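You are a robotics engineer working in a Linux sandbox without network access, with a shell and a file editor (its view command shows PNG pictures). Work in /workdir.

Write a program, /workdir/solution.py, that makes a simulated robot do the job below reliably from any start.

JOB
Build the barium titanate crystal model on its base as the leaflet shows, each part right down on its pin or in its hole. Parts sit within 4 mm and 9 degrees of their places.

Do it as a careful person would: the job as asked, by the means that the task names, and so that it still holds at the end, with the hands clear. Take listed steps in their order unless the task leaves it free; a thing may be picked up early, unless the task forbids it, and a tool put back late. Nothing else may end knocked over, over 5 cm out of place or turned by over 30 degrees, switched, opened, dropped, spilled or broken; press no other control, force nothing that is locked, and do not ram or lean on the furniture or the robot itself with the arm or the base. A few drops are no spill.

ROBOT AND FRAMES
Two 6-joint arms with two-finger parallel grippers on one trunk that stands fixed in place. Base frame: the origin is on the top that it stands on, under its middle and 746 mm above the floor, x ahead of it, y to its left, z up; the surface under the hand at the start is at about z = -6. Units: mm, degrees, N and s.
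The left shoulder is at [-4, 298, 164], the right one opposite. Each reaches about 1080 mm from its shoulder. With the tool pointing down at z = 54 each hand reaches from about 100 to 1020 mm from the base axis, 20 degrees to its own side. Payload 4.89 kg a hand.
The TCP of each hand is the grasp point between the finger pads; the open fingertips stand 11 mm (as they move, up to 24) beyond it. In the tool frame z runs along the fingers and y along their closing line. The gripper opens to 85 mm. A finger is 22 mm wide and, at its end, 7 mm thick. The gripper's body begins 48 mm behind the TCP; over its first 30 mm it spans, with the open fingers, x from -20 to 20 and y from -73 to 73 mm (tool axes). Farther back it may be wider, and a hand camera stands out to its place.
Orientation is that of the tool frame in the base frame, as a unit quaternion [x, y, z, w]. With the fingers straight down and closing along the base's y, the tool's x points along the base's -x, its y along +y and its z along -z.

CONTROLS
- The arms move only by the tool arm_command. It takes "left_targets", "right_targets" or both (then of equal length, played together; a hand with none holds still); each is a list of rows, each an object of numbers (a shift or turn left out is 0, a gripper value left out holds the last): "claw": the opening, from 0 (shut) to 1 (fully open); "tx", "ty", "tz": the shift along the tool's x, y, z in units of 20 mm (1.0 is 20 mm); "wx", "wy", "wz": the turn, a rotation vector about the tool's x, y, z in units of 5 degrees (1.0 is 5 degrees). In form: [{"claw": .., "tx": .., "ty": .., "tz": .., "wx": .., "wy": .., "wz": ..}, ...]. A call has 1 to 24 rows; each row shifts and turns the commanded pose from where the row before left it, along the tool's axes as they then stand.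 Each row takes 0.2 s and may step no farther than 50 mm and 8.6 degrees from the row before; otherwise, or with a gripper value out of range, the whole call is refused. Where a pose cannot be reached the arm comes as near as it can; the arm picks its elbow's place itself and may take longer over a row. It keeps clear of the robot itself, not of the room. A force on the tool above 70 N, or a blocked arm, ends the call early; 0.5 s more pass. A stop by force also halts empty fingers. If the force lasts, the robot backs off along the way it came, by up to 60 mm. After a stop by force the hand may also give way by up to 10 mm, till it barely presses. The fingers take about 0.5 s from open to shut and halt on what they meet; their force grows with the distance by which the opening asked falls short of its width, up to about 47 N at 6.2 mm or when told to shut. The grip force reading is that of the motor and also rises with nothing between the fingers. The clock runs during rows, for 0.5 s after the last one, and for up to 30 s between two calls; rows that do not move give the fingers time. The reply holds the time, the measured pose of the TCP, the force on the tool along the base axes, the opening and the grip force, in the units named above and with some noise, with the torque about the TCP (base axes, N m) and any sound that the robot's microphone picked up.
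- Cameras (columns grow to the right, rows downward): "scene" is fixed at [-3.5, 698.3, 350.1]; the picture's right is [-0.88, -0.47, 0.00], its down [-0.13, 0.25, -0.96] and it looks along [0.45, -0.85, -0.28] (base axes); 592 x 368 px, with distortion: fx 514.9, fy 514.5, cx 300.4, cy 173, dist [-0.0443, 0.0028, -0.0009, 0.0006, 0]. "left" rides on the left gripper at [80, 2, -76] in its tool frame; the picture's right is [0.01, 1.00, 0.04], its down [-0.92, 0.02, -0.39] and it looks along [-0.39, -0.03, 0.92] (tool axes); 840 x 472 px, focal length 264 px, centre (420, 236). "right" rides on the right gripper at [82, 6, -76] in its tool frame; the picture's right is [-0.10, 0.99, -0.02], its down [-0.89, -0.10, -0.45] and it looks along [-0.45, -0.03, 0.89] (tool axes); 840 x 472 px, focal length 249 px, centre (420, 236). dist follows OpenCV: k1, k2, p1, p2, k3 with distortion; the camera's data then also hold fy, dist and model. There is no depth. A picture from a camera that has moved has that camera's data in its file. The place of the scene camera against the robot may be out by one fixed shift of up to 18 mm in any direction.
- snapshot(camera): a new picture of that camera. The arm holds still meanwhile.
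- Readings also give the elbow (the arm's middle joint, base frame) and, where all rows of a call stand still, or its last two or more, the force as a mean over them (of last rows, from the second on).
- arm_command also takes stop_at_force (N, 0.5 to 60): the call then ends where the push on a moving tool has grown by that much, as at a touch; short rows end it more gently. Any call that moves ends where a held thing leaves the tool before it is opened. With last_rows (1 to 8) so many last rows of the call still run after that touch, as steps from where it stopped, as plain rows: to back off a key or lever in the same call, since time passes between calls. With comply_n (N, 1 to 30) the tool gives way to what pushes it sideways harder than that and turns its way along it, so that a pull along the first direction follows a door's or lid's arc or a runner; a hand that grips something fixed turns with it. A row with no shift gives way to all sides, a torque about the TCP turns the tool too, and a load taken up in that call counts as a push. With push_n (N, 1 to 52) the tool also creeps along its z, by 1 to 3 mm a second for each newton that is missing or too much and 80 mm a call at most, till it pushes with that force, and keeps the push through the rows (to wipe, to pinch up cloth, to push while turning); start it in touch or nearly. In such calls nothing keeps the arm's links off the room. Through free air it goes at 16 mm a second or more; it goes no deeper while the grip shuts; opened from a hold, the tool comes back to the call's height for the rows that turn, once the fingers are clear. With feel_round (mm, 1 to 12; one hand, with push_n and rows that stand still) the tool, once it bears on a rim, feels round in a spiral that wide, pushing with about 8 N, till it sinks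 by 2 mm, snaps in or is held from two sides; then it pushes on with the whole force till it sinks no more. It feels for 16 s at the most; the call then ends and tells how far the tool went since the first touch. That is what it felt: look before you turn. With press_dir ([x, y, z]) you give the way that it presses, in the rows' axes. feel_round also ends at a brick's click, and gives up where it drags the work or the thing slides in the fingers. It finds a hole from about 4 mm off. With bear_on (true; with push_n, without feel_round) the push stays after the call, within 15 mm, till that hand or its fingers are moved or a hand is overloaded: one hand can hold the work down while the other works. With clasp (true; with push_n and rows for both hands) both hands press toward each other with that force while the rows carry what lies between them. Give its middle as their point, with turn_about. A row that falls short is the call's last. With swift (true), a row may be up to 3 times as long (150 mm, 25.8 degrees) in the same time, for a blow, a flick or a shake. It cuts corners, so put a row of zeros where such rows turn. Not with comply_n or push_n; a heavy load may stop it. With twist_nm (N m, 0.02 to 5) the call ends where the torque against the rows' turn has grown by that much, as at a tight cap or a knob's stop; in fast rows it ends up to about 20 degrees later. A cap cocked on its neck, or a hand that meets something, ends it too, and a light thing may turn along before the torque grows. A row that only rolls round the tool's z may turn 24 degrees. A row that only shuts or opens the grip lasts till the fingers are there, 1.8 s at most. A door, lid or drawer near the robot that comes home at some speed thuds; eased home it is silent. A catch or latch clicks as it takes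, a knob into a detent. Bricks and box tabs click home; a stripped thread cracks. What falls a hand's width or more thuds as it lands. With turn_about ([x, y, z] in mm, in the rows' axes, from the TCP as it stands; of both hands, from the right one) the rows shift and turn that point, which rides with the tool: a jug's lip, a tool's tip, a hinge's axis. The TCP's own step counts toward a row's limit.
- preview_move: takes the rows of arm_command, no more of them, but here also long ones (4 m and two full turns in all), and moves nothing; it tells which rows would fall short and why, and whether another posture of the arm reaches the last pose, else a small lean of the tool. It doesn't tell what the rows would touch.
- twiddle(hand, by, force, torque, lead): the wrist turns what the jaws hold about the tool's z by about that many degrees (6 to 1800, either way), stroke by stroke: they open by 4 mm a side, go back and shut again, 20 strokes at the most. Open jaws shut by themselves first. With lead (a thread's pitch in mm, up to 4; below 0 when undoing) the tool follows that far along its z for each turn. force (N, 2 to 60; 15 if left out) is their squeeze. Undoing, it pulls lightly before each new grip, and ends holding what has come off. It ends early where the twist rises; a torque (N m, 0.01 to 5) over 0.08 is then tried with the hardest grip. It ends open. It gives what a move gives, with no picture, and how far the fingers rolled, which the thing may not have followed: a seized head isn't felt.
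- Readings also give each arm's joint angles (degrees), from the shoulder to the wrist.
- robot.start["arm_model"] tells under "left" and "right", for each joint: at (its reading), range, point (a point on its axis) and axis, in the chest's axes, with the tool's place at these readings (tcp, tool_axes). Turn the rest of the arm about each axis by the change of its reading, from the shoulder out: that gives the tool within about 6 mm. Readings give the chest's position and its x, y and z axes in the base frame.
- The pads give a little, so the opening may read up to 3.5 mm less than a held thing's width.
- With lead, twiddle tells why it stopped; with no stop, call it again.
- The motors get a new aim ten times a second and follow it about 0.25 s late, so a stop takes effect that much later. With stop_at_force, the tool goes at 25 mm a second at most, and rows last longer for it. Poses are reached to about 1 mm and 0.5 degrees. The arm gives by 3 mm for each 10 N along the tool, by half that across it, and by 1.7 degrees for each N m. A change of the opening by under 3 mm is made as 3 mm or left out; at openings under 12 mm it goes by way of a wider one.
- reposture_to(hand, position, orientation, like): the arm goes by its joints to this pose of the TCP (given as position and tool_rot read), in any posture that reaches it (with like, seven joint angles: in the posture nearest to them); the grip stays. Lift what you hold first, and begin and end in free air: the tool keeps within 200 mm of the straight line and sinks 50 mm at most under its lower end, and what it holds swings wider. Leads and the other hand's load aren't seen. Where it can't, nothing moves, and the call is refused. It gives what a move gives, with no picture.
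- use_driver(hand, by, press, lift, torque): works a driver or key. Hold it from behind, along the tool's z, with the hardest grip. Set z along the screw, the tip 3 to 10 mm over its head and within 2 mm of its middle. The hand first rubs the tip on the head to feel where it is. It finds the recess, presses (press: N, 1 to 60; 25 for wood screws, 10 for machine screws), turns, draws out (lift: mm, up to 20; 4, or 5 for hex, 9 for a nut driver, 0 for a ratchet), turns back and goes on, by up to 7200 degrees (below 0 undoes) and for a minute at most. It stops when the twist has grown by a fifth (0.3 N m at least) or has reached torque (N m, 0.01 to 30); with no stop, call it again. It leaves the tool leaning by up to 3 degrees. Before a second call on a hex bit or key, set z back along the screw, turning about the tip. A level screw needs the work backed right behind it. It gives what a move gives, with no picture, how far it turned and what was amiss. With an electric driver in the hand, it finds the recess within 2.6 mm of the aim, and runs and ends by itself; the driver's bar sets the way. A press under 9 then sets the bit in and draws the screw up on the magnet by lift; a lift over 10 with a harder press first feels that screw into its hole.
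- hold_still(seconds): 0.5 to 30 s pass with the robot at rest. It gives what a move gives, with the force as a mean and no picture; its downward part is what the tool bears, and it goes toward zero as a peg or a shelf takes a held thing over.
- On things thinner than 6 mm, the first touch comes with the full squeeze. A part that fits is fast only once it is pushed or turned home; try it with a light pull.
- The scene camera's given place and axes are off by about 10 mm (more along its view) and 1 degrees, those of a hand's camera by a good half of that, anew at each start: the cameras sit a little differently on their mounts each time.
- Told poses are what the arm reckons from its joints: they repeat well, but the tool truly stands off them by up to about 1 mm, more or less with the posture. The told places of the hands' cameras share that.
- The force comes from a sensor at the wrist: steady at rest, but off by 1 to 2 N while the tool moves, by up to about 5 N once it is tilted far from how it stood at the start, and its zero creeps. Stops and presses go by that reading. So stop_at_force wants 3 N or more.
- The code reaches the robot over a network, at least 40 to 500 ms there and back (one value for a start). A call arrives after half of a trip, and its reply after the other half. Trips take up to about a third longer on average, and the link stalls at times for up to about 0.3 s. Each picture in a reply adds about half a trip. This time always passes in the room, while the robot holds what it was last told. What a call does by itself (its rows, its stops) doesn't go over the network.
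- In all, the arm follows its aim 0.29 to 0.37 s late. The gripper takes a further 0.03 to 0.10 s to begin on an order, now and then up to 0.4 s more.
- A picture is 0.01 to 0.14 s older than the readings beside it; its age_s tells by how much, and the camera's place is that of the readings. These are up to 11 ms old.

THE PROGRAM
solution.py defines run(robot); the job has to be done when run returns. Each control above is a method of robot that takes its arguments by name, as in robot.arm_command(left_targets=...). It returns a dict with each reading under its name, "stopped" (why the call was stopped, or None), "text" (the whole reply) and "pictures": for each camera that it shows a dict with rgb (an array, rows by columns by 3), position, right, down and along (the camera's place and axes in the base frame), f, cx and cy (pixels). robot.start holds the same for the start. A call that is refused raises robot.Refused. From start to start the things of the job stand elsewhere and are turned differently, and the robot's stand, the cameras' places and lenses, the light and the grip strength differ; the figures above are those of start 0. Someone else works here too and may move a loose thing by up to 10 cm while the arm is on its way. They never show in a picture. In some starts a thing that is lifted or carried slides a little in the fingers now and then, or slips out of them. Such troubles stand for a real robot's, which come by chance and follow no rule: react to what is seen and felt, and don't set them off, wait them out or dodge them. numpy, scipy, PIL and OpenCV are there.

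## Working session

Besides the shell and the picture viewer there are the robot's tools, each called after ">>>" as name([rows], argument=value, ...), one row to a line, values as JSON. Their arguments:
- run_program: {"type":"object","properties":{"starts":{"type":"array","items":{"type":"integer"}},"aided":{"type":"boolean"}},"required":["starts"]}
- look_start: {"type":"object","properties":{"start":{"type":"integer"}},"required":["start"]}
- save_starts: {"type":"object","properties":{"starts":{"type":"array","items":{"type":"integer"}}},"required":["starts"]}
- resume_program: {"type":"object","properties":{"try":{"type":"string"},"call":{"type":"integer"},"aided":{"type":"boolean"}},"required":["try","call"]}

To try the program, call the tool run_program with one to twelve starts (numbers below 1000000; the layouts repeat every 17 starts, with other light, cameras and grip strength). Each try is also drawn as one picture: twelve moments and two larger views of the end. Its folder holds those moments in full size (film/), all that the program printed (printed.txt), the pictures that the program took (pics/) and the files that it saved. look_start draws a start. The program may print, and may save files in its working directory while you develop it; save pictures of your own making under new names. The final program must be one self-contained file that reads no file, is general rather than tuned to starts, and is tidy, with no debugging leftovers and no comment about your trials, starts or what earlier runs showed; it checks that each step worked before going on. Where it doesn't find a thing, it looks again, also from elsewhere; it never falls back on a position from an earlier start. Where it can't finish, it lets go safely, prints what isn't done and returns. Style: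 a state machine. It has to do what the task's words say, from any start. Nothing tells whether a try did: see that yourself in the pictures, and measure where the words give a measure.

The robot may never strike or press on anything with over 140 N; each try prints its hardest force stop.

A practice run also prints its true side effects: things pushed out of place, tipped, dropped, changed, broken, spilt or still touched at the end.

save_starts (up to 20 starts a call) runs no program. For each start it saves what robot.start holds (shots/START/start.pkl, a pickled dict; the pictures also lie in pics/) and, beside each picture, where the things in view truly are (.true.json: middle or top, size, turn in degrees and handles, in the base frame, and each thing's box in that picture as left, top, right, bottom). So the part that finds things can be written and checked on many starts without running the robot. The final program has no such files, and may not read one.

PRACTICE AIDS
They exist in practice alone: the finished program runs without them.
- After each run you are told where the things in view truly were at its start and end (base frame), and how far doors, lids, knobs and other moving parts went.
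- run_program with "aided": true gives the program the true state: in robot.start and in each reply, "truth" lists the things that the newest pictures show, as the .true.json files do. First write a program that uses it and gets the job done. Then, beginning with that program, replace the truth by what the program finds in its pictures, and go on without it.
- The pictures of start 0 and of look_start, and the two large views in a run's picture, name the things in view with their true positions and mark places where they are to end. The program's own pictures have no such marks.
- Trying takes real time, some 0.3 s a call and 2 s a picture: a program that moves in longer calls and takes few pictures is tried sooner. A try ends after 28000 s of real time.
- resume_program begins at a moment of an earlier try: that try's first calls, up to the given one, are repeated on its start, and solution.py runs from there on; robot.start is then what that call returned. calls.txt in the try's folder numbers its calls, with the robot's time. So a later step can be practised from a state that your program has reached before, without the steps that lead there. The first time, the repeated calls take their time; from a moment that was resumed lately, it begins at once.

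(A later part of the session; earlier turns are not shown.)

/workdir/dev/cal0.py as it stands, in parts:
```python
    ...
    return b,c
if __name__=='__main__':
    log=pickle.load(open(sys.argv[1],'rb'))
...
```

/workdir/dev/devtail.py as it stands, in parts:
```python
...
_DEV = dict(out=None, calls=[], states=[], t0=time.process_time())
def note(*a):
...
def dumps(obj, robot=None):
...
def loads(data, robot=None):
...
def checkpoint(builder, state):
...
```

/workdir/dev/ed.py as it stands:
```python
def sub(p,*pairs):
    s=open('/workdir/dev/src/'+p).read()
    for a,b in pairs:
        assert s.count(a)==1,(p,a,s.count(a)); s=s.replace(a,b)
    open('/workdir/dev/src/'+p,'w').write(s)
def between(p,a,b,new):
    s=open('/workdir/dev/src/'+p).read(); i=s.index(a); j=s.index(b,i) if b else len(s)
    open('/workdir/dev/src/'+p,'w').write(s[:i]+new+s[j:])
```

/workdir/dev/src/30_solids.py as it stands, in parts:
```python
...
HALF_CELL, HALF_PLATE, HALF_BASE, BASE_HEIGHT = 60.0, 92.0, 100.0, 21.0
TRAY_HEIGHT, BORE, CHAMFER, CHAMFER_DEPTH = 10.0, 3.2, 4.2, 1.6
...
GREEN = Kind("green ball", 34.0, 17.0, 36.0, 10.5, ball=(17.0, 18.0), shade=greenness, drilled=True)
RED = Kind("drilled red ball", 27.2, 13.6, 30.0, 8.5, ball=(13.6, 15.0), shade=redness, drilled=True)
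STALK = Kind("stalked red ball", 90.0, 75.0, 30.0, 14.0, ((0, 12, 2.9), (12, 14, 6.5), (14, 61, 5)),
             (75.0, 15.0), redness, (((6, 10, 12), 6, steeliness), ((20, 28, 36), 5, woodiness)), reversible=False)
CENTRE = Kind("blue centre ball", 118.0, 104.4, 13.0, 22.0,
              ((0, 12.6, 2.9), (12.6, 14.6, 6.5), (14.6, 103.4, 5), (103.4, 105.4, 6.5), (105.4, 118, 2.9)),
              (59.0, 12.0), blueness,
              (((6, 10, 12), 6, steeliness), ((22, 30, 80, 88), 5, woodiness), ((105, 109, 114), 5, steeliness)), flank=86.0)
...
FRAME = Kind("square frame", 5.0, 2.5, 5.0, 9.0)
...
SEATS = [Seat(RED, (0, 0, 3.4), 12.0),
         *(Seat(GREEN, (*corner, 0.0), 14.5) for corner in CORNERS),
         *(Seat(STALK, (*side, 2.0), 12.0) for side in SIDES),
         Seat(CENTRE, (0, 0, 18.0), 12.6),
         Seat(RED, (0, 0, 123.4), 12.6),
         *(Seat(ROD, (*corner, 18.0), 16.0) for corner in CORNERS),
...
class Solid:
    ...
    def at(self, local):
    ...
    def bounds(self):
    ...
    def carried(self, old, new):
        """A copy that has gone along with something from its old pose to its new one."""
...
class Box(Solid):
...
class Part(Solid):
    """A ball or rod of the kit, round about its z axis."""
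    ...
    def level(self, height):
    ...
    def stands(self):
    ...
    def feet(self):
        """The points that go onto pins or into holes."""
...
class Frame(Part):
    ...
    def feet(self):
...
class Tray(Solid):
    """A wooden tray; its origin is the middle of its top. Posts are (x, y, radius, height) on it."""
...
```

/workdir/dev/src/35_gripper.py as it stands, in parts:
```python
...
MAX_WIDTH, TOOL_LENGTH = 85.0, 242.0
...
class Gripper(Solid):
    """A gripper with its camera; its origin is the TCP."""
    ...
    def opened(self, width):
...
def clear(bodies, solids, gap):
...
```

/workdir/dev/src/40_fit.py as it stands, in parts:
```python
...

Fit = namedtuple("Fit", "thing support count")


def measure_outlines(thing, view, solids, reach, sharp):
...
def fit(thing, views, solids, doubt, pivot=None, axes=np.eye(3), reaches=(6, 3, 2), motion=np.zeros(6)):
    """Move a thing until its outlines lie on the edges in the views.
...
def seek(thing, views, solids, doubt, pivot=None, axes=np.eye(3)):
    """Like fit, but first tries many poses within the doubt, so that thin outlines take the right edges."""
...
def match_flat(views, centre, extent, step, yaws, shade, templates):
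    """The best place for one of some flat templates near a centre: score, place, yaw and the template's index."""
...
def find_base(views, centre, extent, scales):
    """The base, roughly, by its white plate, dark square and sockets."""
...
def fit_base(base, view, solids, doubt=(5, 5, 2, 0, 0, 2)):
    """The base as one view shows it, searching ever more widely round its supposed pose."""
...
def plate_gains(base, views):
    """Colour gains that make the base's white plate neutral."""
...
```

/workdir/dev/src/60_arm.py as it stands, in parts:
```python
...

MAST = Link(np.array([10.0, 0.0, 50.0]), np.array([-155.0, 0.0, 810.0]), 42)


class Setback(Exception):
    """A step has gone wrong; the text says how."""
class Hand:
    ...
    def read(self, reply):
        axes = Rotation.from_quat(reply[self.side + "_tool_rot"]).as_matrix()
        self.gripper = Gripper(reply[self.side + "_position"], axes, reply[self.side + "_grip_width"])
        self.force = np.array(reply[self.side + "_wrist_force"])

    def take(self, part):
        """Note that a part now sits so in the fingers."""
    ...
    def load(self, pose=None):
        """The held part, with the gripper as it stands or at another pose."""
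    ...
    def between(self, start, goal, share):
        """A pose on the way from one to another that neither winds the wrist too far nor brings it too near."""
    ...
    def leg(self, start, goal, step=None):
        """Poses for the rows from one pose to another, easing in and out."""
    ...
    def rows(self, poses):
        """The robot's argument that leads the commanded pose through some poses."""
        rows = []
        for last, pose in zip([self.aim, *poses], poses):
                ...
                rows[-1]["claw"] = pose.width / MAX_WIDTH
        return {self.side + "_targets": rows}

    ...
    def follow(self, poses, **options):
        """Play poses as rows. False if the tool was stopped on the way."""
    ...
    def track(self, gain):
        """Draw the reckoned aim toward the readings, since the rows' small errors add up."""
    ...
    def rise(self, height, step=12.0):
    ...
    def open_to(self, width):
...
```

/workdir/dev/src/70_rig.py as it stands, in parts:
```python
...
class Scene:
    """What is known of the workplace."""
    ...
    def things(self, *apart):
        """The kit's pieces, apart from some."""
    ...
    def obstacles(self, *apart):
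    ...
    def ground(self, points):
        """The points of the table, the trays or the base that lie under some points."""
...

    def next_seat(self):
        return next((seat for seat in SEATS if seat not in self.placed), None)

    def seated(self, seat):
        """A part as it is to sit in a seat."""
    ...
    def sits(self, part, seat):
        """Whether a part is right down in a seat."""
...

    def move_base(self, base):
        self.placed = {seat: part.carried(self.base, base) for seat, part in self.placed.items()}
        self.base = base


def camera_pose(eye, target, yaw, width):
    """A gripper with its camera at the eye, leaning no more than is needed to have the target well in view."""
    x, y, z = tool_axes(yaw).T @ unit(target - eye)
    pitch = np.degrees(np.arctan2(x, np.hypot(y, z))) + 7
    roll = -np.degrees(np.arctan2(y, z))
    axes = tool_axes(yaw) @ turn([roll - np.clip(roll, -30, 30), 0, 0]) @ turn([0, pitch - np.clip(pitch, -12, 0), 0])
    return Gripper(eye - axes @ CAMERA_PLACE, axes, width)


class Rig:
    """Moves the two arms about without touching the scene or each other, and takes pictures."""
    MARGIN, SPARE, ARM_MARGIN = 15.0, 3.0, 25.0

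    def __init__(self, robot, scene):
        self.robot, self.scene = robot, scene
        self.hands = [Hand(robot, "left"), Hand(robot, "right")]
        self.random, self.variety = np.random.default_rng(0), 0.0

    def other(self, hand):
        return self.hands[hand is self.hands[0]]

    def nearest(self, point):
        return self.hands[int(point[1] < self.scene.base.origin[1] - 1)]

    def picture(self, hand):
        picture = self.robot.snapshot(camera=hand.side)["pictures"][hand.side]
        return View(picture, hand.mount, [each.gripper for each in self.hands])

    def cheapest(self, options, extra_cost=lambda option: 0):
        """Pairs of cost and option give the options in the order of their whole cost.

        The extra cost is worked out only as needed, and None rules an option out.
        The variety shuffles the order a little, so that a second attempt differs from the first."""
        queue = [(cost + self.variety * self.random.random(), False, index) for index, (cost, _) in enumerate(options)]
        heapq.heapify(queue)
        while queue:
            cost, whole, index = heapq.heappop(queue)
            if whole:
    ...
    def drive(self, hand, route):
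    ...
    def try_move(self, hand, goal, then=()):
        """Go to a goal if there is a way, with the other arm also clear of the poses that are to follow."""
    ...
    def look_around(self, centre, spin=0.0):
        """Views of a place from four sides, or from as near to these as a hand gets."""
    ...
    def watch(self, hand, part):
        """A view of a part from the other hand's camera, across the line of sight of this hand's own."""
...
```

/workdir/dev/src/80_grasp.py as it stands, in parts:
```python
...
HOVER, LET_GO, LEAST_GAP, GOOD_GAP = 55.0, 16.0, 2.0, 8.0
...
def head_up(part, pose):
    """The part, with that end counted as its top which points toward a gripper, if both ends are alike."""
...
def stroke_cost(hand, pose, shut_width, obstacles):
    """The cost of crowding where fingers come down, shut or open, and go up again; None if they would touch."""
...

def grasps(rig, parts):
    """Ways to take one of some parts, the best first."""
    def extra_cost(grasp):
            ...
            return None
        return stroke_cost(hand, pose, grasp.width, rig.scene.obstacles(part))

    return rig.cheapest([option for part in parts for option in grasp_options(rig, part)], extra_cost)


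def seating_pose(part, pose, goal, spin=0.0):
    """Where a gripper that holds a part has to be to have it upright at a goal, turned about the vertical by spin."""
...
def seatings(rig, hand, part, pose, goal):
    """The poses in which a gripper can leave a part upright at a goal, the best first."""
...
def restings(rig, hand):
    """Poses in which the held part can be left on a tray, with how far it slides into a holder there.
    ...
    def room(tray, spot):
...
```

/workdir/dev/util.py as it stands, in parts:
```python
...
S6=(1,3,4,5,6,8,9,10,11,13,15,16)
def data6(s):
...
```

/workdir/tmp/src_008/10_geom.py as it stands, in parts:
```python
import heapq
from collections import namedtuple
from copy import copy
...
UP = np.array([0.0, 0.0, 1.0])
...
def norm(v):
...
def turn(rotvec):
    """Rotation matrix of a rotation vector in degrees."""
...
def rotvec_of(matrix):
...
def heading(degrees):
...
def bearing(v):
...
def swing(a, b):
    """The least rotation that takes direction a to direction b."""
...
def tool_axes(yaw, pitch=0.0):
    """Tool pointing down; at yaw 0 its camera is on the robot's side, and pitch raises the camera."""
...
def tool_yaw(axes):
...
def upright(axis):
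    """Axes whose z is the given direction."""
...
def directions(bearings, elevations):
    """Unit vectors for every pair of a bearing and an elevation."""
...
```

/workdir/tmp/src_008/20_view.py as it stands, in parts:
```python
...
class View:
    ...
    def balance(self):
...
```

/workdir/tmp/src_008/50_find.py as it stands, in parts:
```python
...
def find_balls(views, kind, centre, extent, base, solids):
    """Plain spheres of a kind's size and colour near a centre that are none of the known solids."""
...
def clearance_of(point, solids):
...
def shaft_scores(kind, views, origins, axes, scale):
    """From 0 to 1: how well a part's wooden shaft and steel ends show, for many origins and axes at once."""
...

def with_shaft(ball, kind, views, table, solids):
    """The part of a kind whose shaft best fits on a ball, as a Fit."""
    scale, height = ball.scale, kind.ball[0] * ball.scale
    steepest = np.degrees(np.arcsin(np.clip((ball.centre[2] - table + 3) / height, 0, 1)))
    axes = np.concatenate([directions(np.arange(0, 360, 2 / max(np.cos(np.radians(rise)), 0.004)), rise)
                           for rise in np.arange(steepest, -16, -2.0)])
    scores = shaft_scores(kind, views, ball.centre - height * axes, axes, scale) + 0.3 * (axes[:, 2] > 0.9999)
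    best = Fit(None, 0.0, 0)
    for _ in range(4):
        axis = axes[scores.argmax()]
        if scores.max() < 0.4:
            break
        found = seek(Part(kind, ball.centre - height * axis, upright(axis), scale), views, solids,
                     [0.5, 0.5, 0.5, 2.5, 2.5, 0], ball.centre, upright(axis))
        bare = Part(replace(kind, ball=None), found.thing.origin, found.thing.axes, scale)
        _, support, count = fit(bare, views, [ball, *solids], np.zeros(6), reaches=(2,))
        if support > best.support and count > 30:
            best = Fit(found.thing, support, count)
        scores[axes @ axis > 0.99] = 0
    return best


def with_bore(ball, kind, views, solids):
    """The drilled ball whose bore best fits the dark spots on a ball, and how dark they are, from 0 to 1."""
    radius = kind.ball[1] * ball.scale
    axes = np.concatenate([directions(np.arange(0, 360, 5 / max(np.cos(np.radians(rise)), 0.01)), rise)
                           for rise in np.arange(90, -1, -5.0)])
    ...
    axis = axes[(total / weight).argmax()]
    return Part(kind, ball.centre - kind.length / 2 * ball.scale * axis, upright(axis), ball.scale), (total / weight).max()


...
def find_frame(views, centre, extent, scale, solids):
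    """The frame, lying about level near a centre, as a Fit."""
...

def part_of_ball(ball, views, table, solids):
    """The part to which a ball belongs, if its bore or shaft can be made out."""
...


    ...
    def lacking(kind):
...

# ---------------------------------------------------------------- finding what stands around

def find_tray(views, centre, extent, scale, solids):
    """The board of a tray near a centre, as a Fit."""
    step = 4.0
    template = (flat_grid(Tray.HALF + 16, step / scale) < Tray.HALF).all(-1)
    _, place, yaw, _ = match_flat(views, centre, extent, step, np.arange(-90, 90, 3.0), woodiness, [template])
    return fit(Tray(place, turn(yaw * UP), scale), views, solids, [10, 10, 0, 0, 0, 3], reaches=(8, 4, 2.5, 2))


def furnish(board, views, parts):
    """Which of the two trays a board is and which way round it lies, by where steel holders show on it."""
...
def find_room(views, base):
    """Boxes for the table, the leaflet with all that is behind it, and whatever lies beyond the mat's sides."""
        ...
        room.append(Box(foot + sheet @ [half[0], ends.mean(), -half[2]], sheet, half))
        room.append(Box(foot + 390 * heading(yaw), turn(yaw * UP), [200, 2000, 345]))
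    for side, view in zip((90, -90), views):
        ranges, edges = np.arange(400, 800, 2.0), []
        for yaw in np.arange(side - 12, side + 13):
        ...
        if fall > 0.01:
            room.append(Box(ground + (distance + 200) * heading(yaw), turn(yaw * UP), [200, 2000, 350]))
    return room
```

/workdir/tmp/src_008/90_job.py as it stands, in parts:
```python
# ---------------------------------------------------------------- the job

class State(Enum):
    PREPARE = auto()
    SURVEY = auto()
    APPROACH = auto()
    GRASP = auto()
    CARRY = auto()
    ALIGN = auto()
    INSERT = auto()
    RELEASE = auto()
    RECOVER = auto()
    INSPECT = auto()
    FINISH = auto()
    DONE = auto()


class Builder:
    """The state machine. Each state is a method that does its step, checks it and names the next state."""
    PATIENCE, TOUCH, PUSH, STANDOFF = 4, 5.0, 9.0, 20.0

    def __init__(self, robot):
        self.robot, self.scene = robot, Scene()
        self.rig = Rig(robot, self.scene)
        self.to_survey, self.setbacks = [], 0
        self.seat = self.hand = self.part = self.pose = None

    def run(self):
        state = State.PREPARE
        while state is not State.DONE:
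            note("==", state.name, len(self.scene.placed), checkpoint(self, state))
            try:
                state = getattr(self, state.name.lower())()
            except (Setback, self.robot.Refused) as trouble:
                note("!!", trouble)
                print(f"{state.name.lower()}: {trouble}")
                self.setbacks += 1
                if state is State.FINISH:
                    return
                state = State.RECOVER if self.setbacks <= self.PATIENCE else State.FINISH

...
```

```bash
cd /workdir && cat > tmp/e1.py <<'E'
exec(open('dev/ed.py').read())
sub('50_find.py',
('''        room.append(Box(foot + 390 * heading(yaw), turn(yaw * UP), [200, 2000, 345]))''',
 '''        room.append(Box(foot + 390 * heading(yaw), turn(yaw * UP), [200, 2000, 1500]))'''),
('''    for side, view in zip((90, -90), views):
        ranges''','''    for side, height, view in zip((90, -90), (350, 1500), views):
        ranges'''),
('''            room.append(Box(ground + (distance + 200) * heading(yaw), turn(yaw * UP), [200, 2000, 350]))''',
 '''            room.append(Box(ground + (distance + 195) * heading(yaw), turn(yaw * UP), [200, 2000, height]))'''),
('''    """The board of a tray near a centre, as a Fit."""''','''    """The board of a tray near a centre, and how well it matches."""'''),
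('''    _, place, yaw, _ = match_flat(views, centre, extent, step, np.arange(-90, 90, 3.0), woodiness, [template])
    return fit(Tray(place, turn(yaw * UP), scale), views, solids, [10, 10, 0, 0, 0, 3], reaches=(8, 4, 2.5, 2))''',
'''    score, place, yaw, _ = match_flat(views, centre, extent, step, np.arange(-90, 90, 3.0), woodiness, [template])
    rough = Tray(place, turn(yaw * UP), scale)
    return fit(rough, views, solids, [10, 10, 0, 0, 0, 3], reaches=(8, 4, 2.5, 2)).thing, score'''))
open('dev/src/90_job.py','w').write('''# ---------------------------------------------------------------- the job

class State(Enum):
    PREPARE = auto()
    SURVEY = auto()
    APPROACH = auto()
    GRASP = auto()
    CARRY = auto()
    ALIGN = auto()
    INSERT = auto()
    RELEASE = auto()
    LAY_DOWN = auto()
    RECOVER = auto()
    INSPECT = auto()
    FINISH = auto()
    DONE = auto()


class Builder:
    """The state machine. Each state is a method that does its step, checks it and names the next state."""
    PATIENCE, TOUCH, PUSH, STANDOFF = 14, 5.0, 9.0, 20.0

    def __init__(self, robot):
        self.robot, self.scene = robot, Scene()
        self.rig = Rig(robot, self.scene)
        self.prepared, self.to_survey = False, []
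        self.setbacks = self.attempts = self.inspections = 0
        self.seat = self.hand = self.plan = self.target = None

    def run(self):
        state = State.PREPARE
        while state is not State.DONE:
            note("==", state.name, len(self.scene.placed), checkpoint(self, state))
            try:
                state = getattr(self, state.name.lower())()
            except (Setback, self.robot.Refused, ValueError) as trouble:
                note("!!", trouble, traceback.format_exc() if isinstance(trouble, ValueError) else "")
                print(f"{state.name.lower()}: {trouble}")
                self.setbacks += 1
                state = State.DONE if state is State.FINISH else State.RECOVER
            self.rig.variety = 15.0 * np.clip(self.setbacks - 1, 0, 4)
            if self.setbacks > self.PATIENCE and state is not State.DONE:
                state = State.FINISH

    def prepare(self):
        """Find the base, the trays and the surroundings, and calibrate both cameras on the base."""
        rig, scene = self.rig, self.scene
        for hand in rig.hands:
            rig.drive(hand, hand.leg(hand.aim, hand.aim.moved((350 - hand.aim.origin[2]) * UP).opened(MAX_WIDTH)))
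        ahead, aside = ((340, -40), (420, -20), (340, 60))[self.setbacks % 3]
        for hand in rig.hands:
            post = Gripper([ahead, aside + 240 * hand.sign, 345], tool_axes(0, 8), MAX_WIDTH)
            rig.drive(hand, hand.leg(hand.aim, post))
        overviews = [rig.picture(hand) for hand in rig.hands]
        base, score = find_base(overviews, np.array([ahead, aside, 15.0]), 330, np.arange(0.9, 1.07, 0.04))
        if score < 0.6:
            raise Setback("the base is not to be seen")
        for overview in overviews:
            overview.mount.gains = plate_gains(base, [overview])
            overview.balance()
        for hand, overview in zip(rig.hands, overviews):
            self.lay_out(base, overviews)
            base = self.calibrate(hand, base, overview)
        self.lay_out(base, overviews)
        self.prepared, self.setbacks = True, 0
        self.search()
        return State.SURVEY

    def lay_out(self, base, overviews):
        scene = self.scene
        scene.base, scene.room = base, find_room(overviews, base)
        beside = base.at(UP * (TRAY_HEIGHT - BASE_HEIGHT))
        scene.trays = [find_tray([view], beside + 290 * heading(side), 310, base.scale, [base])[0]
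                       for side, view in zip((90, -90), overviews)]
        scene.unseen = [Box(tray.origin, tray.axes, [*(Tray.HALF + 5), 122]) for tray in scene.trays]
        note("layout", base.origin, base.scale, [tray.origin for tray in scene.trays])

    def calibrate(self, hand, base, overview):
        views = [overview]
        for yaw, pitch, out in ((-70, -15, 30), (-25, 25, 40), (20, -25, 10), (70, 10, 50),
                                (40, 20, 20), (0, -20, -20), (-45, 0, 0), (0, 10, -10)):
            place = base.origin + out * heading(hand.sign * yaw) + 150 * UP
            if self.rig.try_move(hand, Gripper(place, tool_axes(hand.sign * yaw, pitch), MAX_WIDTH)):
                views.append(self.rig.picture(hand))
            if len(views) > 4:
                found = calibrate(calibrate(base, views).thing, views)
                note("calibrated", found.support, found.count, found.thing.origin, found.thing.scale, hand.mount.error)
                if found.support > 0.85 and found.count > 4:
                    hand.mount.gains = plate_gains(found.thing, views)
                    overview.balance()
                    return found.thing
        raise Setback(f"the {hand.side} camera can't be calibrated")

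    def search(self, *places):
        """Plan to survey some places, and then the trays, the base and the mat for as long as a part is missing."""
        scene = self.scene
        mat = [scene.base.origin + [ahead, side * aside, 0]
               for ahead, aside in ((-200, 130), (190, 320), (0, 480)) for side in (1, -1)]
        spots = scene.ground([*places, *(tray.origin for tray in scene.trays), scene.base.origin, *mat])
        self.to_survey = [spot for index, spot in enumerate(spots) if (norm(spots[:index] - spot) > 40).all()]

    def survey(self):
        """Look at a place from all sides, and note the tray and the loose parts there."""
        scene, centre = self.scene, self.to_survey.pop(0)
        views = self.rig.look_around(centre, 30.0 * (self.setbacks % 3))
        if len(views) > 1:
            scene.review(views, centre)
        note(centre, len(views), [(type(t).__name__, round(bearing(t.axes[:, 0]))) for t in scene.trays], "lacking", [k.name for k in scene.lacking()], "tilted", *(f"{p.kind.name} {p.origin} {p.tilt:.1f};" for p in scene.loose if p.tilt > 4))
        if not scene.lacking() and not scene.unseen:
            self.to_survey = []
        return State.SURVEY if self.to_survey else State.APPROACH

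    def can_seat(self, hand, part, pose):
        """Whether a part so gripped can go straight to its seat. A ball that has rolled is first set upright."""
        goal = self.scene.seated(self.seat)
        return (part.stands or not part.kind.drilled) and any(seatings(self.rig, hand, part, pose, goal))

    def approach(self):
        """Choose a part for the next seat, go over it and make sure that all is still as it was."""
        rig, scene = self.rig, self.scene
        self.seat = scene.next_seat()
        if self.seat is None:
            return State.INSPECT
        parts = [part for part in scene.loose if part.kind is self.seat.kind]
        for plan in grasps(rig, parts, self.can_seat):
            hand, part, pose = plan[:3]
            high = max(HOVER, scene.base.table + 175 - pose.origin[2])
            if rig.try_move(hand, pose.moved(high * UP), then=[pose]):
                break
        else:
            self.search(*(part.centre for part in parts))
            raise Setback(f"no {self.seat.kind.name} is within reach")
        self.hand = hand
        for height in [high, HOVER] if high > HOVER + 30 else [high]:
            if height != high:
                rig.drive(hand, hand.leg(hand.aim, pose.moved(height * UP)))
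            view = rig.picture(hand)
            found = seek(part, [view], scene.things(part), [2, 2, 0.3, 0.3, 0.3, 1], part.centre)
            note("sighted", part.kind.name, found.thing.centre - part.centre, found.support, found.count, tool_yaw(pose.axes), pose.axis, pose.width)
            moved = [other for other in scene.loose if other is not part and is_gone(other, view, scene.things(other))]
            if found.support < 0.4 or moved:
                lost = part if found.support < 0.4 else moved[0]
                self.search(lost.centre)
                raise Setback(f"a {lost.kind.name} is no longer where it was")
            pose = pose.moved(found.thing.centre - part.centre) if part.kind.drilled else pose.carried(part, found.thing)
            scene.loose[scene.loose.index(part)] = part = found.thing
        self.plan = plan._replace(part=part, pose=pose)
        return State.GRASP

    def grasp(self):
        """Come down round the part, shut the fingers and draw it straight up."""
        hand, part, pose, _, shallow = self.plan
        over, near, low = (pose.moved(height * UP) for height in (hand.aim.origin[2] - pose.origin[2] - 3, 12, -6))
        descent = [over, *hand.leg(over, near, 20), *(hand.leg(near, low, 1.3) if shallow else hand.leg(near, pose, 4))]
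        touched = not hand.follow(descent, stop_at_force=self.TOUCH)
        if touched and hand.gripper.origin[2] > pose.origin[2] + 1.5:
            hand.rise(HOVER)
            self.search(part.centre)
            raise Setback(f"the fingers met something beside the {part.kind.name}")
        if touched:
            hand.rise(1.5 + max(hand.force[2], 0) * GIVE)
        hand.open_to(0)
        hand.take(head_up(part, hand.gripper))
        self.scene.loose.remove(part)
        self.attempts = 0
        self.check_hold()
        hand.rise(28)
        self.check_hold()
        return State.CARRY if self.can_seat(hand, hand.load(), hand.gripper) else State.LAY_DOWN

    def holding(self):
        hand = self.hand
        return bool(hand and hand.hold) and hand.gripper.width > 1.5

    def check_hold(self):
        if not self.holding():
            raise Setback(f"the {self.seat.kind.name} is not in the fingers")

    def carry(self):
        """Bring the part over its seat."""
        hand = self.hand
        for pose in seatings(self.rig, hand, hand.load(), hand.gripper, self.scene.seated(self.seat)):
            if self.rig.try_move(hand, pose.moved((self.seat.entry + self.STANDOFF) * UP), then=[pose]):
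                self.check_hold()
                return State.ALIGN
        return State.LAY_DOWN

    def stereo(self, part):
        """Views of a part near the model from both hands, made to agree on where the base is."""
        scene = self.scene
        views = [self.rig.watch(self.hand, part), self.rig.picture(self.hand)]
        theirs, own = (fit_base(scene.base, view, [*scene.things(scene.base), part]) for view in views)
        note("base", own.thing.origin - scene.base.origin, own.support, own.count, theirs.thing.origin - scene.base.origin, theirs.support, theirs.count)
        if min(own.support, theirs.support) < 0.55:
            raise Setback("the base can't be made out")
        views[0].offset = own.thing.origin - theirs.thing.origin
        scene.move_base(own.thing)
        return views

    def see_load(self, *guesses):
        """Measure how the part sits in the fingers, in which it may have slid. Gives the views."""
        hand, part = self.hand, self.hand.load()
        views, axes, pads = self.stereo(part), hand.gripper.axes, hand.gripper.at(10 * UP)

        def best_of(starts, doubt):
            fits = [seek(start, views, self.scene.things(), doubt, pads, axes) for start in starts]
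            return max(fits, key=lambda each: each.support * each.count / (each.count + 20))

        found = best_of([part, *guesses], [1.5, 0.5, 1.5, 1, 2, 1])
        if found.support < 0.58 or self.attempts:
            slid = [part.moved(axes @ [aside, 0, along], turn(angle * axes[:, 1]), pads)
                    for along in range(-42, 19, 12) for aside in (-5, 5)
                    for angle in ((0,) if part.kind.drilled else (0, -15, 15, -32, 32))]
            found = best_of([found.thing, best_of(slid, [3, 0.7, 5, 2, 7, 2]).thing], [1, 0.5, 1, 1, 1.5, 1])
        note("load", (found.thing.origin - part.origin) @ hand.gripper.axes, rotvec_of(swing(part.axis, found.thing.axis)) @ hand.gripper.axes, found.support, found.count)
        if found.support < SURE:
            raise Setback(f"the {part.kind.name} can't be made out in the fingers")
        hand.take(found.thing)
        return views

    def true_seat(self, views):
        """The part as it is to enter its seat, by where the holes or tips that take it really are."""
        scene, goal = self.scene, self.scene.seated(self.seat)
        mouths = goal.feet() + self.seat.entry * goal.scale * UP
        shifts = np.zeros_like(mouths)
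        for (index, mouth), bearer in product(enumerate(mouths), scene.placed.values()):
            if norm(bearer.level(bearer.kind.length) - mouth) < 6:
                found = seek(bearer, views, [*scene.things(bearer), self.hand.load()], [0.5, 0.5, 0.5, 1, 1, 0])
                note("bearer", found.thing.level(bearer.kind.length) - mouth, found.thing.tilt, found.support, found.count)
                if found.support > SURE:
                    top = found.thing.centre if bearer.kind.drilled else found.thing.level(bearer.kind.length)
                    shifts[index, :2] = (top - mouth)[:2]
        arms = goal.feet() - goal.origin
        spin = np.degrees(np.cross(arms, shifts).sum(0) / max((arms ** 2).sum(), 1))
        return goal.moved(shifts.mean(0), turn(spin))

    def align(self):
        """Measure part and seat, and work out the pose in which the one sits in the other."""
        hand = self.hand
        goal = self.true_seat(self.see_load())
        self.target = seating_pose(hand.load(), hand.gripper, goal)
        over = self.target.moved((self.seat.entry + self.STANDOFF) * UP)
        if norm(over.origin - hand.aim.origin) > 8 or hand.load().tilt > 6:
            raise Setback(f"the {goal.kind.name} is not over its seat")
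        return State.INSERT

    def lower(self, target, entry):
        """Lower the held part gently until it bears. If it bears too high, feel round for the hole."""
        hand = self.hand
        over, near, under = (target.moved(height * UP) for height in (entry + 12, entry + 3, -3))
        hand.follow([*hand.leg(hand.aim, over, 10), near, *hand.leg(near, under, 2.2)], stop_at_force=self.PUSH)
        note("depth0", hand.gripper.origin - target.origin)
        if entry and 2.5 < hand.gripper.origin[2] - target.origin[2] < entry + 4 and self.holding():
            hand.follow([hand.aim] * 2, push_n=self.PUSH * (1 + self.attempts), feel_round=3,
                        press_dir=(-UP @ hand.aim.axes).tolist())
            hand.track(1.0)
            note("depth", hand.gripper.origin - target.origin)
        self.check_hold()

    def insert(self):
        """Put the part into its seat, and see that it is right down."""
        self.lower(self.target, self.seat.entry)
        self.see_load(self.scene.seated(self.seat))
        if not self.scene.sits(self.hand.load(), self.seat):
            raise Setback(f"the {self.seat.kind.name} did not go right down")
        return State.RELEASE

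    def let_go(self):
        hand = self.hand
        width, hand.hold = max(hand.gripper.width, self.plan.width), None
        hand.open_to(width + LET_GO)
        hand.rise(HOVER, 20)

    def release(self):
        """Let go, draw the hand up and see that the part has stayed."""
        scene, seat = self.scene, self.seat
        scene.placed[seat] = scene.seated(seat)
        self.let_go()
        if not scene.shows(seat, self.stereo(scene.placed[seat])):
            scene.loose.append(scene.placed.pop(seat))
            self.search(scene.base.origin)
            raise Setback(f"the {seat.kind.name} is not seen in its seat")
        self.setbacks = 0
        return State.APPROACH

    def lay_down(self):
        """Leave the held part on a tray, upright if that can be done, so as to take it anew."""
        hand = self.hand
        for pose, entry in restings(self.rig, hand):
            if self.rig.try_move(hand, pose.moved((entry + self.STANDOFF) * UP), then=[pose]):
                self.lower(pose, entry)
                self.scene.loose.append(hand.load())
                self.search(hand.load().centre)
                self.let_go()
                self.setbacks += 1
                return State.SURVEY
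        raise Setback(f"there is no place to lay the {self.seat.kind.name} down")

    def recover(self):
        """Get clear after a setback, and pick the job up again."""
        hand = self.hand
        self.rig.pause()
        if not self.prepared:
            return State.PREPARE
        if self.holding():
            hand.rise(25)
            self.attempts += 1
            return State.CARRY if self.attempts < 4 else State.LAY_DOWN
        if hand and hand.hold:
            self.search(hand.load().centre)
            hand.hold = None
            hand.rise(HOVER)
        return State.SURVEY if self.to_survey else State.APPROACH

    def inspect(self):
        """Look the finished model over, and go back to any part that is not in its seat."""
        scene = self.scene
        views = self.rig.look_around(scene.base.at(40 * UP))
        scene.follow_base(views)
        amiss = [seat for seat in SEATS if not scene.shows(seat, views)]
        for seat in amiss:
            scene.loose.append(scene.placed.pop(seat))
        self.inspections += 1
        self.search(scene.base.origin)
        return State.SURVEY if amiss and self.inspections < 3 else State.FINISH

    def finish(self):
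        """Report, put down what is still held, and draw both hands clear."""
        missing = [seat.kind.name for seat in SEATS if seat not in self.scene.placed]
        print("Not fitted: " + ", ".join(missing) if missing else "The model is built.")
        if self.holding():
            self.lay_down()
        for hand in self.rig.hands:
            self.rig.try_move(hand, Gripper([340, 300 * hand.sign, 330], tool_axes(0), hand.aim.width))
        return State.DONE


def run(robot):
    Builder(robot).run()
''')
E
python tmp/e1.py
```

```text
(no output)
```

```bash
cd /workdir && cat > tmp/e2.py <<'E'
exec(open('dev/ed.py').read())
sub('90_job.py',
('''            pose = pose.moved(found.thing.centre - part.centre) if part.kind.drilled else pose.carried(part, found.thing)
''','''            pose = pose.carried(part, found.thing)
'''),
('''for plan in grasps(rig, parts, self.can_seat):''','''for plan in islice(grasps(rig, parts, self.can_seat), 60):'''),
('''            moved = [other for other in scene.loose if other is not part and is_gone(other, view, scene.things(other))]
            if found.support < 0.4 or moved:
                lost = part if found.support < 0.4 else moved[0]
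                self.search(lost.centre)
                raise Setback(f"a {lost.kind.name} is no longer where it was")
''','''            gone = [part] if found.support < 0.4 else scene.gone(view) if self.setbacks < 2 else []
            if gone:
                self.search(gone[0].centre)
                raise Setback(f"a {gone[0].kind.name} is no longer where it was")
'''))
sub('40_fit.py',('''Fit = namedtuple("Fit", "thing support count")
''','''Fit = namedtuple("Fit", "thing support count")
SURE = 0.47  # the support from which a thing counts as seen
'''))
sub('60_arm.py',('''np.array([-155.0, 0.0, 810.0]), 42)
''','''np.array([-155.0, 0.0, 810.0]), 42)
GIVE = 0.3  # mm that the arm yields to each newton
'''))
sub('70_rig.py',
('''        self.base = base


def camera_pose''','''        self.base = base

    def follow_base(self, views):
        others = self.things(self.base)
        found = max((fit_base(self.base, view, others) for view in views), key=lambda each: each.support * each.count)
        found = fit(found.thing, views, others, [1, 1, 1, 0, 0, 1], reaches=(3, 2))
        note("follow base", found.thing.origin - self.base.origin, found.support, found.count)
        if found.support > 0.55 and found.count > 150:
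            self.move_base(found.thing)

    def gone(self, view):
        """The nearby loose parts whose places a view shows to be empty."""
        fits = {part: fit(part, [view], self.things(part), [1, 1, 1, 0, 0, 0], reaches=(3, 2))
                for part in self.loose if norm(part.centre - view.eye) < 300}
        note("neighbours", *(f"{part.kind.name[:2]}{found.support:.2f}" for part, found in fits.items() if found.count > 35))
        return [part for part, found in fits.items() if found.count > 35 and found.support < 0.22]

    def review(self, views, centre):
        """Bring all that is known of the place round a centre up to date."""
        def near(thing, reach=165):
            return abs(thing.bounds()[0] - centre)[:2].max() < reach

        if near(self.base):
            self.follow_base(views)
        for part in list(filter(near, self.loose)):
            self.loose.remove(part)
            self.loose += refind(part, views, self.things())
        for index, tray in enumerate(self.trays):
            if near(tray, 200):
                board, score = find_tray(views, tray.origin, 280, tray.scale, self.things(tray))
                note("tray", board.origin, score)
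                if score > 0.6 and (norm(board.origin - tray.origin) > 2 or not tray.posts):
                    self.trays[index] = board
        self.loose += find_parts(views, centre, 190, self)
        self.trays = [tray if tray.posts or not near(tray, 300) else furnish(tray, views, self.loose)
                      for tray in self.trays]
        self.unseen = [box for box in self.unseen if not near(box, 50)]
        for seat, part in product(SEATS, self.loose):
            if seat not in self.placed and self.sits(part, seat):
                self.loose.remove(part)
                self.placed[seat] = self.seated(seat)


def camera_pose'''),
('''    def next_seat(self):''','''    def lacking(self, more=()):
        """The kinds of which not all parts are known, even with some more."""
        known = Counter(part.kind for part in [*self.loose, *self.placed.values(), *more])
        return Counter(seat.kind for seat in SEATS) - known

    def next_seat(self):'''),
('''    def move_base(self, base):''','''    def shows(self, seat, views):
        """Whether some views show the part in a seat to be right down."""
        part = self.placed[seat]
        found = seek(part, views, self.things(part), [1, 1, 2, 1.5, 1.5, 0.5], part.centre)
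        note("shown", part.kind.name, found.support, found.count)
        return found.support > SURE and self.sits(found.thing, seat)

    def move_base(self, base):'''),
('''    def picture(self, hand):''','''    def pause(self):
        """Let things come to rest, and take fresh readings."""
        reply = self.robot.hold_still(seconds=1.5)
        for hand in self.hands:
            hand.read(reply)

    def picture(self, hand):'''))
sub('80_grasp.py',
('''def grasps(rig, parts):
    """Ways to take one of some parts, the best first."""''','''def grasps(rig, parts, can_seat):
    """Ways to take one of some parts, the best first."""'''),
('''        return stroke_cost(hand, pose, grasp.width, rig.scene.obstacles(part))
''','''        cost = stroke_cost(hand, pose, grasp.width, rig.scene.obstacles(part))
        return cost if cost is None or can_seat(hand, part, pose.opened(grasp.width)) else cost + 70
'''))
between('50_find.py','def part_of_ball','# ---------------------------------------------------------------- finding what','''def part_of_ball(ball, kinds, views, table, solids):
    """The part of one of some kinds to which a ball belongs, if any."""
    aloft = ball.centre[2] > table + 50
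    for kind in (STALK, CENTRE, GREEN, RED):
        if kind in kinds and kind.shade is ball.kind.shade:
            if kind.drilled:
                return with_bore(ball, kind, views, solids)
            found = with_shaft(ball, kind, views, table, solids)
            note("shaft", kind.name, ball.centre, found.support, found.count)
            if found.support > (0.3 if aloft else SURE):
                return found.thing
    return None


def refind(part, views, solids):
    """A list of the part as it now lies, which is empty if it has left its place."""
    found = seek(part, views, solids, np.ones(6), part.centre)
    note("refind", part.kind.name, found.thing.centre - part.centre, found.support, found.count) if found.support < 0.6 else 0
    if found.support < SURE:
        return []
    return [with_bore(found.thing, part.kind, views, solids) if part.kind.drilled else found.thing]


def find_parts(views, centre, extent, scene):
    """The parts near a centre that the scene lacks."""
    scale, table, solids, balls, parts = scene.base.scale, scene.base.table, scene.things(), [], []
    on_tray = np.r_[centre[:2], table + TRAY_HEIGHT * scale]
    for kind in (GREEN, RED, CENTRE):
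        if any(kind.shade is other.shade for other in scene.lacking()):
            balls += find_balls(views, kind, on_tray, extent, scene.base, [*solids, *scene.room[1:], *balls])
    for ball in balls:
        others = [other for other in balls if other is not ball]
        parts += filter(None, [part_of_ball(ball, scene.lacking(parts), views, table, [*solids, *others])])
    if FRAME in scene.lacking(parts):
        found = find_frame(views, on_tray + 17 * scale * UP, extent + 60, scale, [*solids, *parts])
        note("frame", found.support, found.count)
        if found.support > 0.6:
            parts.append(found.thing)
    for guess in standing_rods(views, on_tray, extent, scale) if ROD in scene.lacking() else ():
        if ROD in scene.lacking(parts) and clearance_of(guess.centre, [*solids, *parts]) > 5:
            found = seek(guess, views, [*solids, *parts], [2, 2, 2, 0.7, 0.7, 0], guess.centre)
            note("rod", found.thing.origin, found.support, found.count) if found.support > 0.35 else 0
            if found.support > SURE and found.count > 150:
                parts.append(found.thing)
    return parts


''')
sub('50_find.py',
('''    """The drilled ball whose bore best fits the dark spots on a ball, and how dark they are, from 0 to 1."""''','''    """The drilled ball whose bore best fits the dark spots on a ball."""'''),
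('''    return Part(kind, ball.centre - kind.length / 2 * ball.scale * axis, upright(axis), ball.scale), (total / weight).max()
''','''    part = Part(kind, ball.centre - kind.length / 2 * ball.scale * axis, upright(axis), ball.scale)
    note("bore", kind.name, ball.centre, part.tilt, (total / weight).max()) if part.tilt > 6 or (total / weight).max() < 0.35 else 0
    return fit(part, views, solids, [1, 1, 1, 5, 5, 5], part.centre, reaches=(3, 2)).thing
'''))
sub('10_geom.py',('from collections import namedtuple','from collections import Counter, namedtuple'))
E
python tmp/e2.py; cat > dev/t12.py <<'E'
exec(open('dev/util.py').read())
import time
for s in (map(int,sys.argv[1:]) if sys.argv[1:] else S6):
    V,b,T=data6(s); k=b.scale; LOG=[]; note=lambda *a:LOG.append(a)
    B=Builder.__new__(Builder); sc=B.scene=Scene(); B.lay_out(b,V('home'))
    for i,side in enumerate(('left','right')):
        LOG=[]; n=len(sc.loose)
        t0=time.time(); vs=V('tray',side)+V('home',side); sc.review(vs,sc.trays[i].origin); parts=sc.loose[n:]
        print(s,side,type(sc.trays[i]).__name__,round(bearing(sc.trays[i].axes[:,0])),''.join(p.kind.name[0] for p in parts),'tilt %.0f'%max(p.tilt for p in parts),'%.0fs'%(time.time()-t0),' '.join('%s%.2f'%(a[0][0],a[-1] if a[0] in('tray','bore') else a[-2]) for a in LOG))
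    print('   lacking',[k.name for k in sc.lacking().elements()])
    open(f'tmp/scene{s}.pkl','wb').write(dumps(sc))
E
(python dev/t12.py 1 3 4 5 6 8 > tmp/o1.txt 2>&1 & python dev/t12.py 9 10 11 13 15 16 > tmp/o2.txt 2>&1; wait); cat tmp/o1.txt tmp/o2.txt | cut -c1-170
```

```text
1 left RodTray -175 dsssscccc tilt 85 6s t0.72 s0.25 b0.11 s0.53 s0.62 s0.57 f0.92 r0.68 r0.52 r0.64 r0.63
1 right BallTray -9 ggggggggdb tilt 4 5s t0.69 s0.00 s0.41 s0.82
   lacking ['stalked red ball']
3 left BallTray -6 ggggggggddb tilt 2 6s t0.66 s0.23 s0.32 s0.67 f0.10
3 right RodTray 179 ssssscccc tilt 3 6s t0.76 s0.68 s0.48 s0.54 s0.68 f0.88 r0.62 r0.73 r0.71 r0.68
   lacking []
4 left BallTray -4 ggggggggddb tilt 2 9s t0.68 s0.22 s0.14 s0.77 f0.21
4 right RodTray 175 sssscccc tilt 2 5s t0.78 s0.72 s0.53 s0.56 f0.84 r0.71 r0.61 r0.71 r0.73
   lacking ['stalked red ball']
5 left RodTray 9 ssssscccc tilt 2 6s t0.79 s0.56 s0.40 s0.59 s0.74 f0.92 r0.76 r0.62 r0.65 r0.67
5 right BallTray -171 ggggggggddb tilt 3 5s t0.69 s0.72
   lacking []
6 left RodTray 1 ssssscccc tilt 1 8s t0.78 s0.53 s0.47 s0.63 s0.58 f0.93 r0.65 r0.59 r0.71 r0.63
6 right BallTray 175 ggggggggddb tilt 4 8s t0.72 s0.74
   lacking []
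8 left BallTray 4 ggggggggddb tilt 2 7s t0.73 s0.00 s0.42 s0.72 f0.14 r0.35
8 right RodTray 171 sssscc tilt 2 7s t0.70 s0.46 s0.67 s0.68 f0.86 r0.46 r0.56 r0.67
   lacking ['stalked red ball', 'corner rod', 'corner rod']
9 left BallTray 1 ggggggggddb tilt 2 7s t0.70 s0.20 s0.25 s0.70 f0.14
9 right RodTray -167 ssssscccc tilt 3 6s t0.82 s0.53 s0.47 s0.74 s0.53 f0.89 r0.73 r0.71 r0.70 r0.69
   lacking []
10 left RodTray 173 ssssscccc tilt 3 6s t0.82 s0.56 s0.45 s0.72 s0.74 f0.86 r0.70 r0.63 r0.62 r0.65
10 right BallTray -3 ggggggggddb tilt 2 4s t0.81 b0.64 s0.77
   lacking []
11 left RodTray 8 ssssscccc tilt 1 8s t0.75 s0.66 s0.67 s0.54 s0.52 f0.91 r0.78 r0.70 r0.75 r0.63
11 right BallTray -180 ggggggggddb tilt 2 7s t0.66 s0.77
   lacking []
13 left BallTray -10 ggggggggddb tilt 3 7s t0.70 b0.75 s0.28 s0.00 s0.68 f0.14
13 right RodTray -175 ssssscccc tilt 3 6s t0.79 s0.49 s0.71 s0.62 s0.68 f0.88 r0.81 r0.66 r0.57 r0.79
   lacking []
15 left RodTray -2 dsssscccc tilt 75 10s t0.81 s0.23 b0.11 s0.52 s0.62 s0.64 f0.91 r0.69 r0.52 r0.67 r0.64
15 right BallTray 172 ggggggggdb tilt 4 8s t0.70 s0.33 s0.07 s0.71
   lacking ['stalked red ball']
16 left BallTray -13 ggggggggddb tilt 2 9s t0.73 s0.18 s0.16 s0.71 f0.15
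16 right RodTray 176 ssssscccc tilt 3 6s t0.82 s0.61 s0.45 s0.51 s0.62 f0.97 r0.71 r0.60 r0.63 r0.66
   lacking []
```

```bash
cd /workdir && cat > tmp/e3.py <<'E'
exec(open('dev/ed.py').read())
between('50_find.py','def part_of_ball','def refind','''def part_of_ball(ball, kinds, views, table, solids):
    """The part of one of some kinds to which a ball belongs, if any."""
    likeliest, least = None, SURE
    for kind in kinds:
        if kind.shade is ball.kind.shade:
            if kind.drilled:
                part, evidence = with_bore(ball, kind, views, solids)
                evidence += 0.5 if kind is GREEN else 0.15
            else:
                part, evidence = with_shaft(ball, kind, views, table, solids)
            note("evidence", kind.name, ball.centre, evidence)
            if evidence > least:
                likeliest, least = part, evidence
    return likeliest


''')
between('50_find.py','def with_shaft','def with_bore','''def with_shaft(ball, kind, views, table, solids):
    """The part of a kind whose shaft best fits on a ball, and the evidence for it. A ball that is aloft stands."""
    scale, height = ball.scale, kind.ball[0] * ball.scale

    def attempt(axis, doubt):
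        part = seek(Part(kind, ball.centre - height * axis, upright(axis), scale), views, solids,
                    [0.5, 0.5, 0.5, doubt, doubt, 0], ball.centre, upright(axis)).thing
        bare = Part(replace(kind, ball=None), part.origin, part.axes, scale)
        _, support, count = fit(bare, views, [ball, *solids], np.zeros(6), reaches=(2,))
        return part, support * (count > 30)

    steepest = np.degrees(np.arcsin(np.clip((ball.centre[2] - table + 3) / height, 0, 1)))
    standing, support = attempt(UP, 1.0) if steepest == 90 else (None, 0.0)
    axes = np.concatenate([directions(np.arange(0, 360, 2 / max(np.cos(np.radians(rise)), 0.004)), rise)
                           for rise in np.arange(min(steepest, 84), -16, -2.0)])
    scores = shaft_scores(kind, views, ball.centre - height * axes, axes, scale)
    slanting = []
    for _ in range(4):
        axis = axes[scores.argmax()]
        slanting.append(attempt(axis, 2.5))
        scores[axes @ axis > 0.99] = -1
    best = max(slanting, key=lambda each: each[1])
    return (standing, 0.5 + support) if standing and best[1] < max(support + 0.15, SURE) else best


''')
sub('50_find.py',
('''    """The drilled ball whose bore best fits the dark spots on a ball."""''','''    """The drilled ball whose bore best fits the dark spots on a ball, and how dark they are, from 0 to 1."""'''),
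('''    note("bore", kind.name, ball.centre, part.tilt, (total / weight).max()) if part.tilt > 6 or (total / weight).max() < 0.35 else 0
''',''),
('''part.centre, reaches=(3, 2)).thing
''','''part.centre, reaches=(3, 2)).thing, (total / weight).max()
'''),
('with_bore(found.thing, part.kind, views, solids) if','with_bore(found.thing, part.kind, views, solids)[0] if'))
E
python tmp/e3.py; sed -i "s/('tray','bore')/('tray','evidence')/; s/' '.join('%s%.2f'%(a\[0\]\[0\]/' '.join('%s%.2f'%((a[1] if a[0]=='evidence' else a[0])[0]/; s/ for a in LOG))/ for a in LOG if a[0]!='evidence' or a[1][0]!='g'))/" dev/t12.py
(python dev/t12.py 1 3 4 5 6 8 > tmp/o1.txt 2>&1 & python dev/t12.py 9 10 11 13 15 16 > tmp/o2.txt 2>&1; wait); cat tmp/o1.txt tmp/o2.txt | grep -v "lacking \[\]" | grep -E "^(1|4|8|15) |lacking" | cut -c1-200
```

```text
1 left RodTray -175 ssssscccc tilt 2 7s t0.72 d0.26 s1.08 d0.25 s1.02 d0.28 s1.12 d0.25 s1.04 f0.92 r0.68 r0.52 r0.64 r0.63
1 right BallTray -9 ggggggggddb tilt 4 5s t0.69 d0.80 d0.65 b1.32
4 left BallTray -4 ggggggggddb tilt 2 10s t0.68 d0.85 s0.22 d0.84 s0.14 b1.26 f0.21
4 right RodTray 175 sssscccc tilt 1 5s t0.78 s1.22 s1.04 s1.03 f0.84 r0.71 r0.61 r0.71 r0.73
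   lacking ['stalked red ball']
8 left BallTray 4 ggggggggddb tilt 2 9s t0.73 d0.81 s0.26 d0.80 s0.42 b1.22 f0.14 r0.35
8 right RodTray 171 sssscc tilt 1 7s t0.70 s0.94 s1.17 s1.20 f0.86 r0.46 r0.56 r0.67
   lacking ['stalked red ball', 'corner rod', 'corner rod']
15 left RodTray -2 ssssscccc tilt 2 9s t0.81 d0.26 s1.26 d0.22 s1.03 d0.28 s1.12 d0.21 s1.14 f0.91 r0.69 r0.52 r0.67 r0.64
15 right BallTray 172 ggggggggddb tilt 4 7s t0.70 d0.78 d0.88 b1.21
```

```bash
cd /workdir && cat > dev/fake.py <<'E'
exec(open('dev/util.py').read())
import time
class Fake:
    class Refused(Exception): pass
    def __init__(s):
        s.h={'left':[np.array([340,200,345.]),tool_axes(0),85],'right':[np.array([340,-280,345.]),tool_axes(0),85]}; s.t=0; s.start=s.rep(); s.n=0
    def rep(s):
        r={'t':round(s.t,1),'stopped':None}
        for k,(p,R,w) in s.h.items(): r.update({k+'_position':p,k+'_tool_rot':Rotation.from_matrix(R).as_quat(),k+'_grip_width':w,k+'_wrist_force':[0,0,0]})
        return r
    def preview_move(s,**k): return {'text':'ok'}
    def hold_still(s,**k): return s.rep()
    def arm_command(s,**k):
        for side,h in s.h.items():
            for r in k.get(side+'_targets',[]):
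                t=20*np.array([r[a] for a in('tx','ty','tz')]); w=5*np.array([r[a] for a in('wx','wy','wz')]); assert norm(t)<50 and norm(w)<8.6
                h[0]=h[0]+h[1]@t; h[1]=h[1]@turn(w); s.t+=.2
                if 'claw' in r: h[2]=r['claw']*85 or s.b.plan.width
            if k.get('stop_at_force')==Builder.PUSH and side+'_targets' in k: h[0]=h[0]+2.5*UP
        s.t+=.8; s.n+=1; return s.rep()
seek=lambda t,*a:Fit(t,1.,999); fit_base=seek; Rig.picture=lambda s,h:types.SimpleNamespace(); checkpoint=lambda *a:''
Scene.gone=lambda s,v:[]; Scene.follow_base=lambda s,v:0
def rev(s,views,c): print('v%d'%len(views),end=' '); s.unseen=[u for u in s.unseen if norm((u.origin-c)[:2])>50]
Scene.review=rev
def dry(s,edit=None):
    _DEV['out']=open(f'tmp/fake{s}.txt','w'); t0=time.time()
    r=Fake(); b=r.b=Builder(r); b.scene.__dict__.update(loads(open(f'tmp/scene{s}.pkl','rb').read()).__dict__); sc=b.scene
    if edit: edit(b)
    def prep():
        sc.unseen=[Box(t.origin,t.axes,[*(Tray.HALF+5),122]) for t in sc.trays]; b.prepared=True; b.search(); return State.SURVEY
    b.prepare=prep; b.PATIENCE=2; sc.lacking=lambda *a:[]
    b.run(); print(s,'sim %.0f calls %d cpu %.0f'%(r.t,r.n,time.time()-t0),flush=True); return b
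if __name__=='__main__' and 'fake' in sys.argv[0]:
    for s in (map(int,sys.argv[1:]) if sys.argv[1:] else S6): dry(s)
E
(timeout 550 python dev/fake.py 1 3 4 5 6 8 > tmp/o1.txt 2>&1 & timeout 550 python dev/fake.py 9 10 11 13 15 16 > tmp/o2.txt 2>&1; wait); cat tmp/o1.txt tmp/o2.txt | cut -c1-200 | head -60
```

```text
Traceback (most recent call last):
  File "/workdir/dev/fake.py", line 34, in <module>
    for s in (map(int,sys.argv[1:]) if sys.argv[1:] else S6): dry(s)
                                                              ~~~^^^
  File "/workdir/dev/fake.py", line 32, in dry
    b.run(); print(s,'sim %.0f calls %d cpu %.0f'%(r.t,r.n,time.time()-t0),flush=True); return b
    ~~~~~^^
  File "/workdir/dev/src/90_job.py", line 35, in run
    state = getattr(self, state.name.lower())()
  File "/workdir/dev/src/90_job.py", line 105, in survey
    views = self.rig.look_around(centre, 30.0 * (self.setbacks % 3))
  File "/workdir/dev/src/70_rig.py", line 216, in look_around
    for yaw in range(-90, 91, 45) if all(norm(eye - view.eye) > 70 for view in views) else ():
                                     ~~~^^^^^^^^^^^^^^^^^^^^^^^^^^^^^^^^^^^^^^^^^^^^^
  File "/workdir/dev/src/70_rig.py", line 216, in <genexpr>
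    for yaw in range(-90, 91, 45) if all(norm(eye - view.eye) > 70 for view in views) else ():
                                                    ^^^^^^^^
AttributeError: 'types.SimpleNamespace' object has no attribute 'eye'
Traceback (most recent call last):
  File "/workdir/dev/fake.py", line 34, in <module>
    for s in (map(int,sys.argv[1:]) if sys.argv[1:] else S6): dry(s)
                                                              ~~~^^^
  File "/workdir/dev/fake.py", line 32, in dry
    b.run(); print(s,'sim %.0f calls %d cpu %.0f'%(r.t,r.n,time.time()-t0),flush=True); return b
    ~~~~~^^
  File "/workdir/dev/src/90_job.py", line 35, in run
    state = getattr(self, state.name.lower())()
  File "/workdir/dev/src/90_job.py", line 105, in survey
    views = self.rig.look_around(centre, 30.0 * (self.setbacks % 3))
  File "/workdir/dev/src/70_rig.py", line 216, in look_around
    for yaw in range(-90, 91, 45) if all(norm(eye - view.eye) > 70 for view in views) else ():
                                     ~~~^^^^^^^^^^^^^^^^^^^^^^^^^^^^^^^^^^^^^^^^^^^^^
  File "/workdir/dev/src/70_rig.py", line 216, in <genexpr>
    for yaw in range(-90, 91, 45) if all(norm(eye - view.eye) > 70 for view in views) else ():
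                                                    ^^^^^^^^
AttributeError: 'types.SimpleNamespace' object has no attribute 'eye'
```

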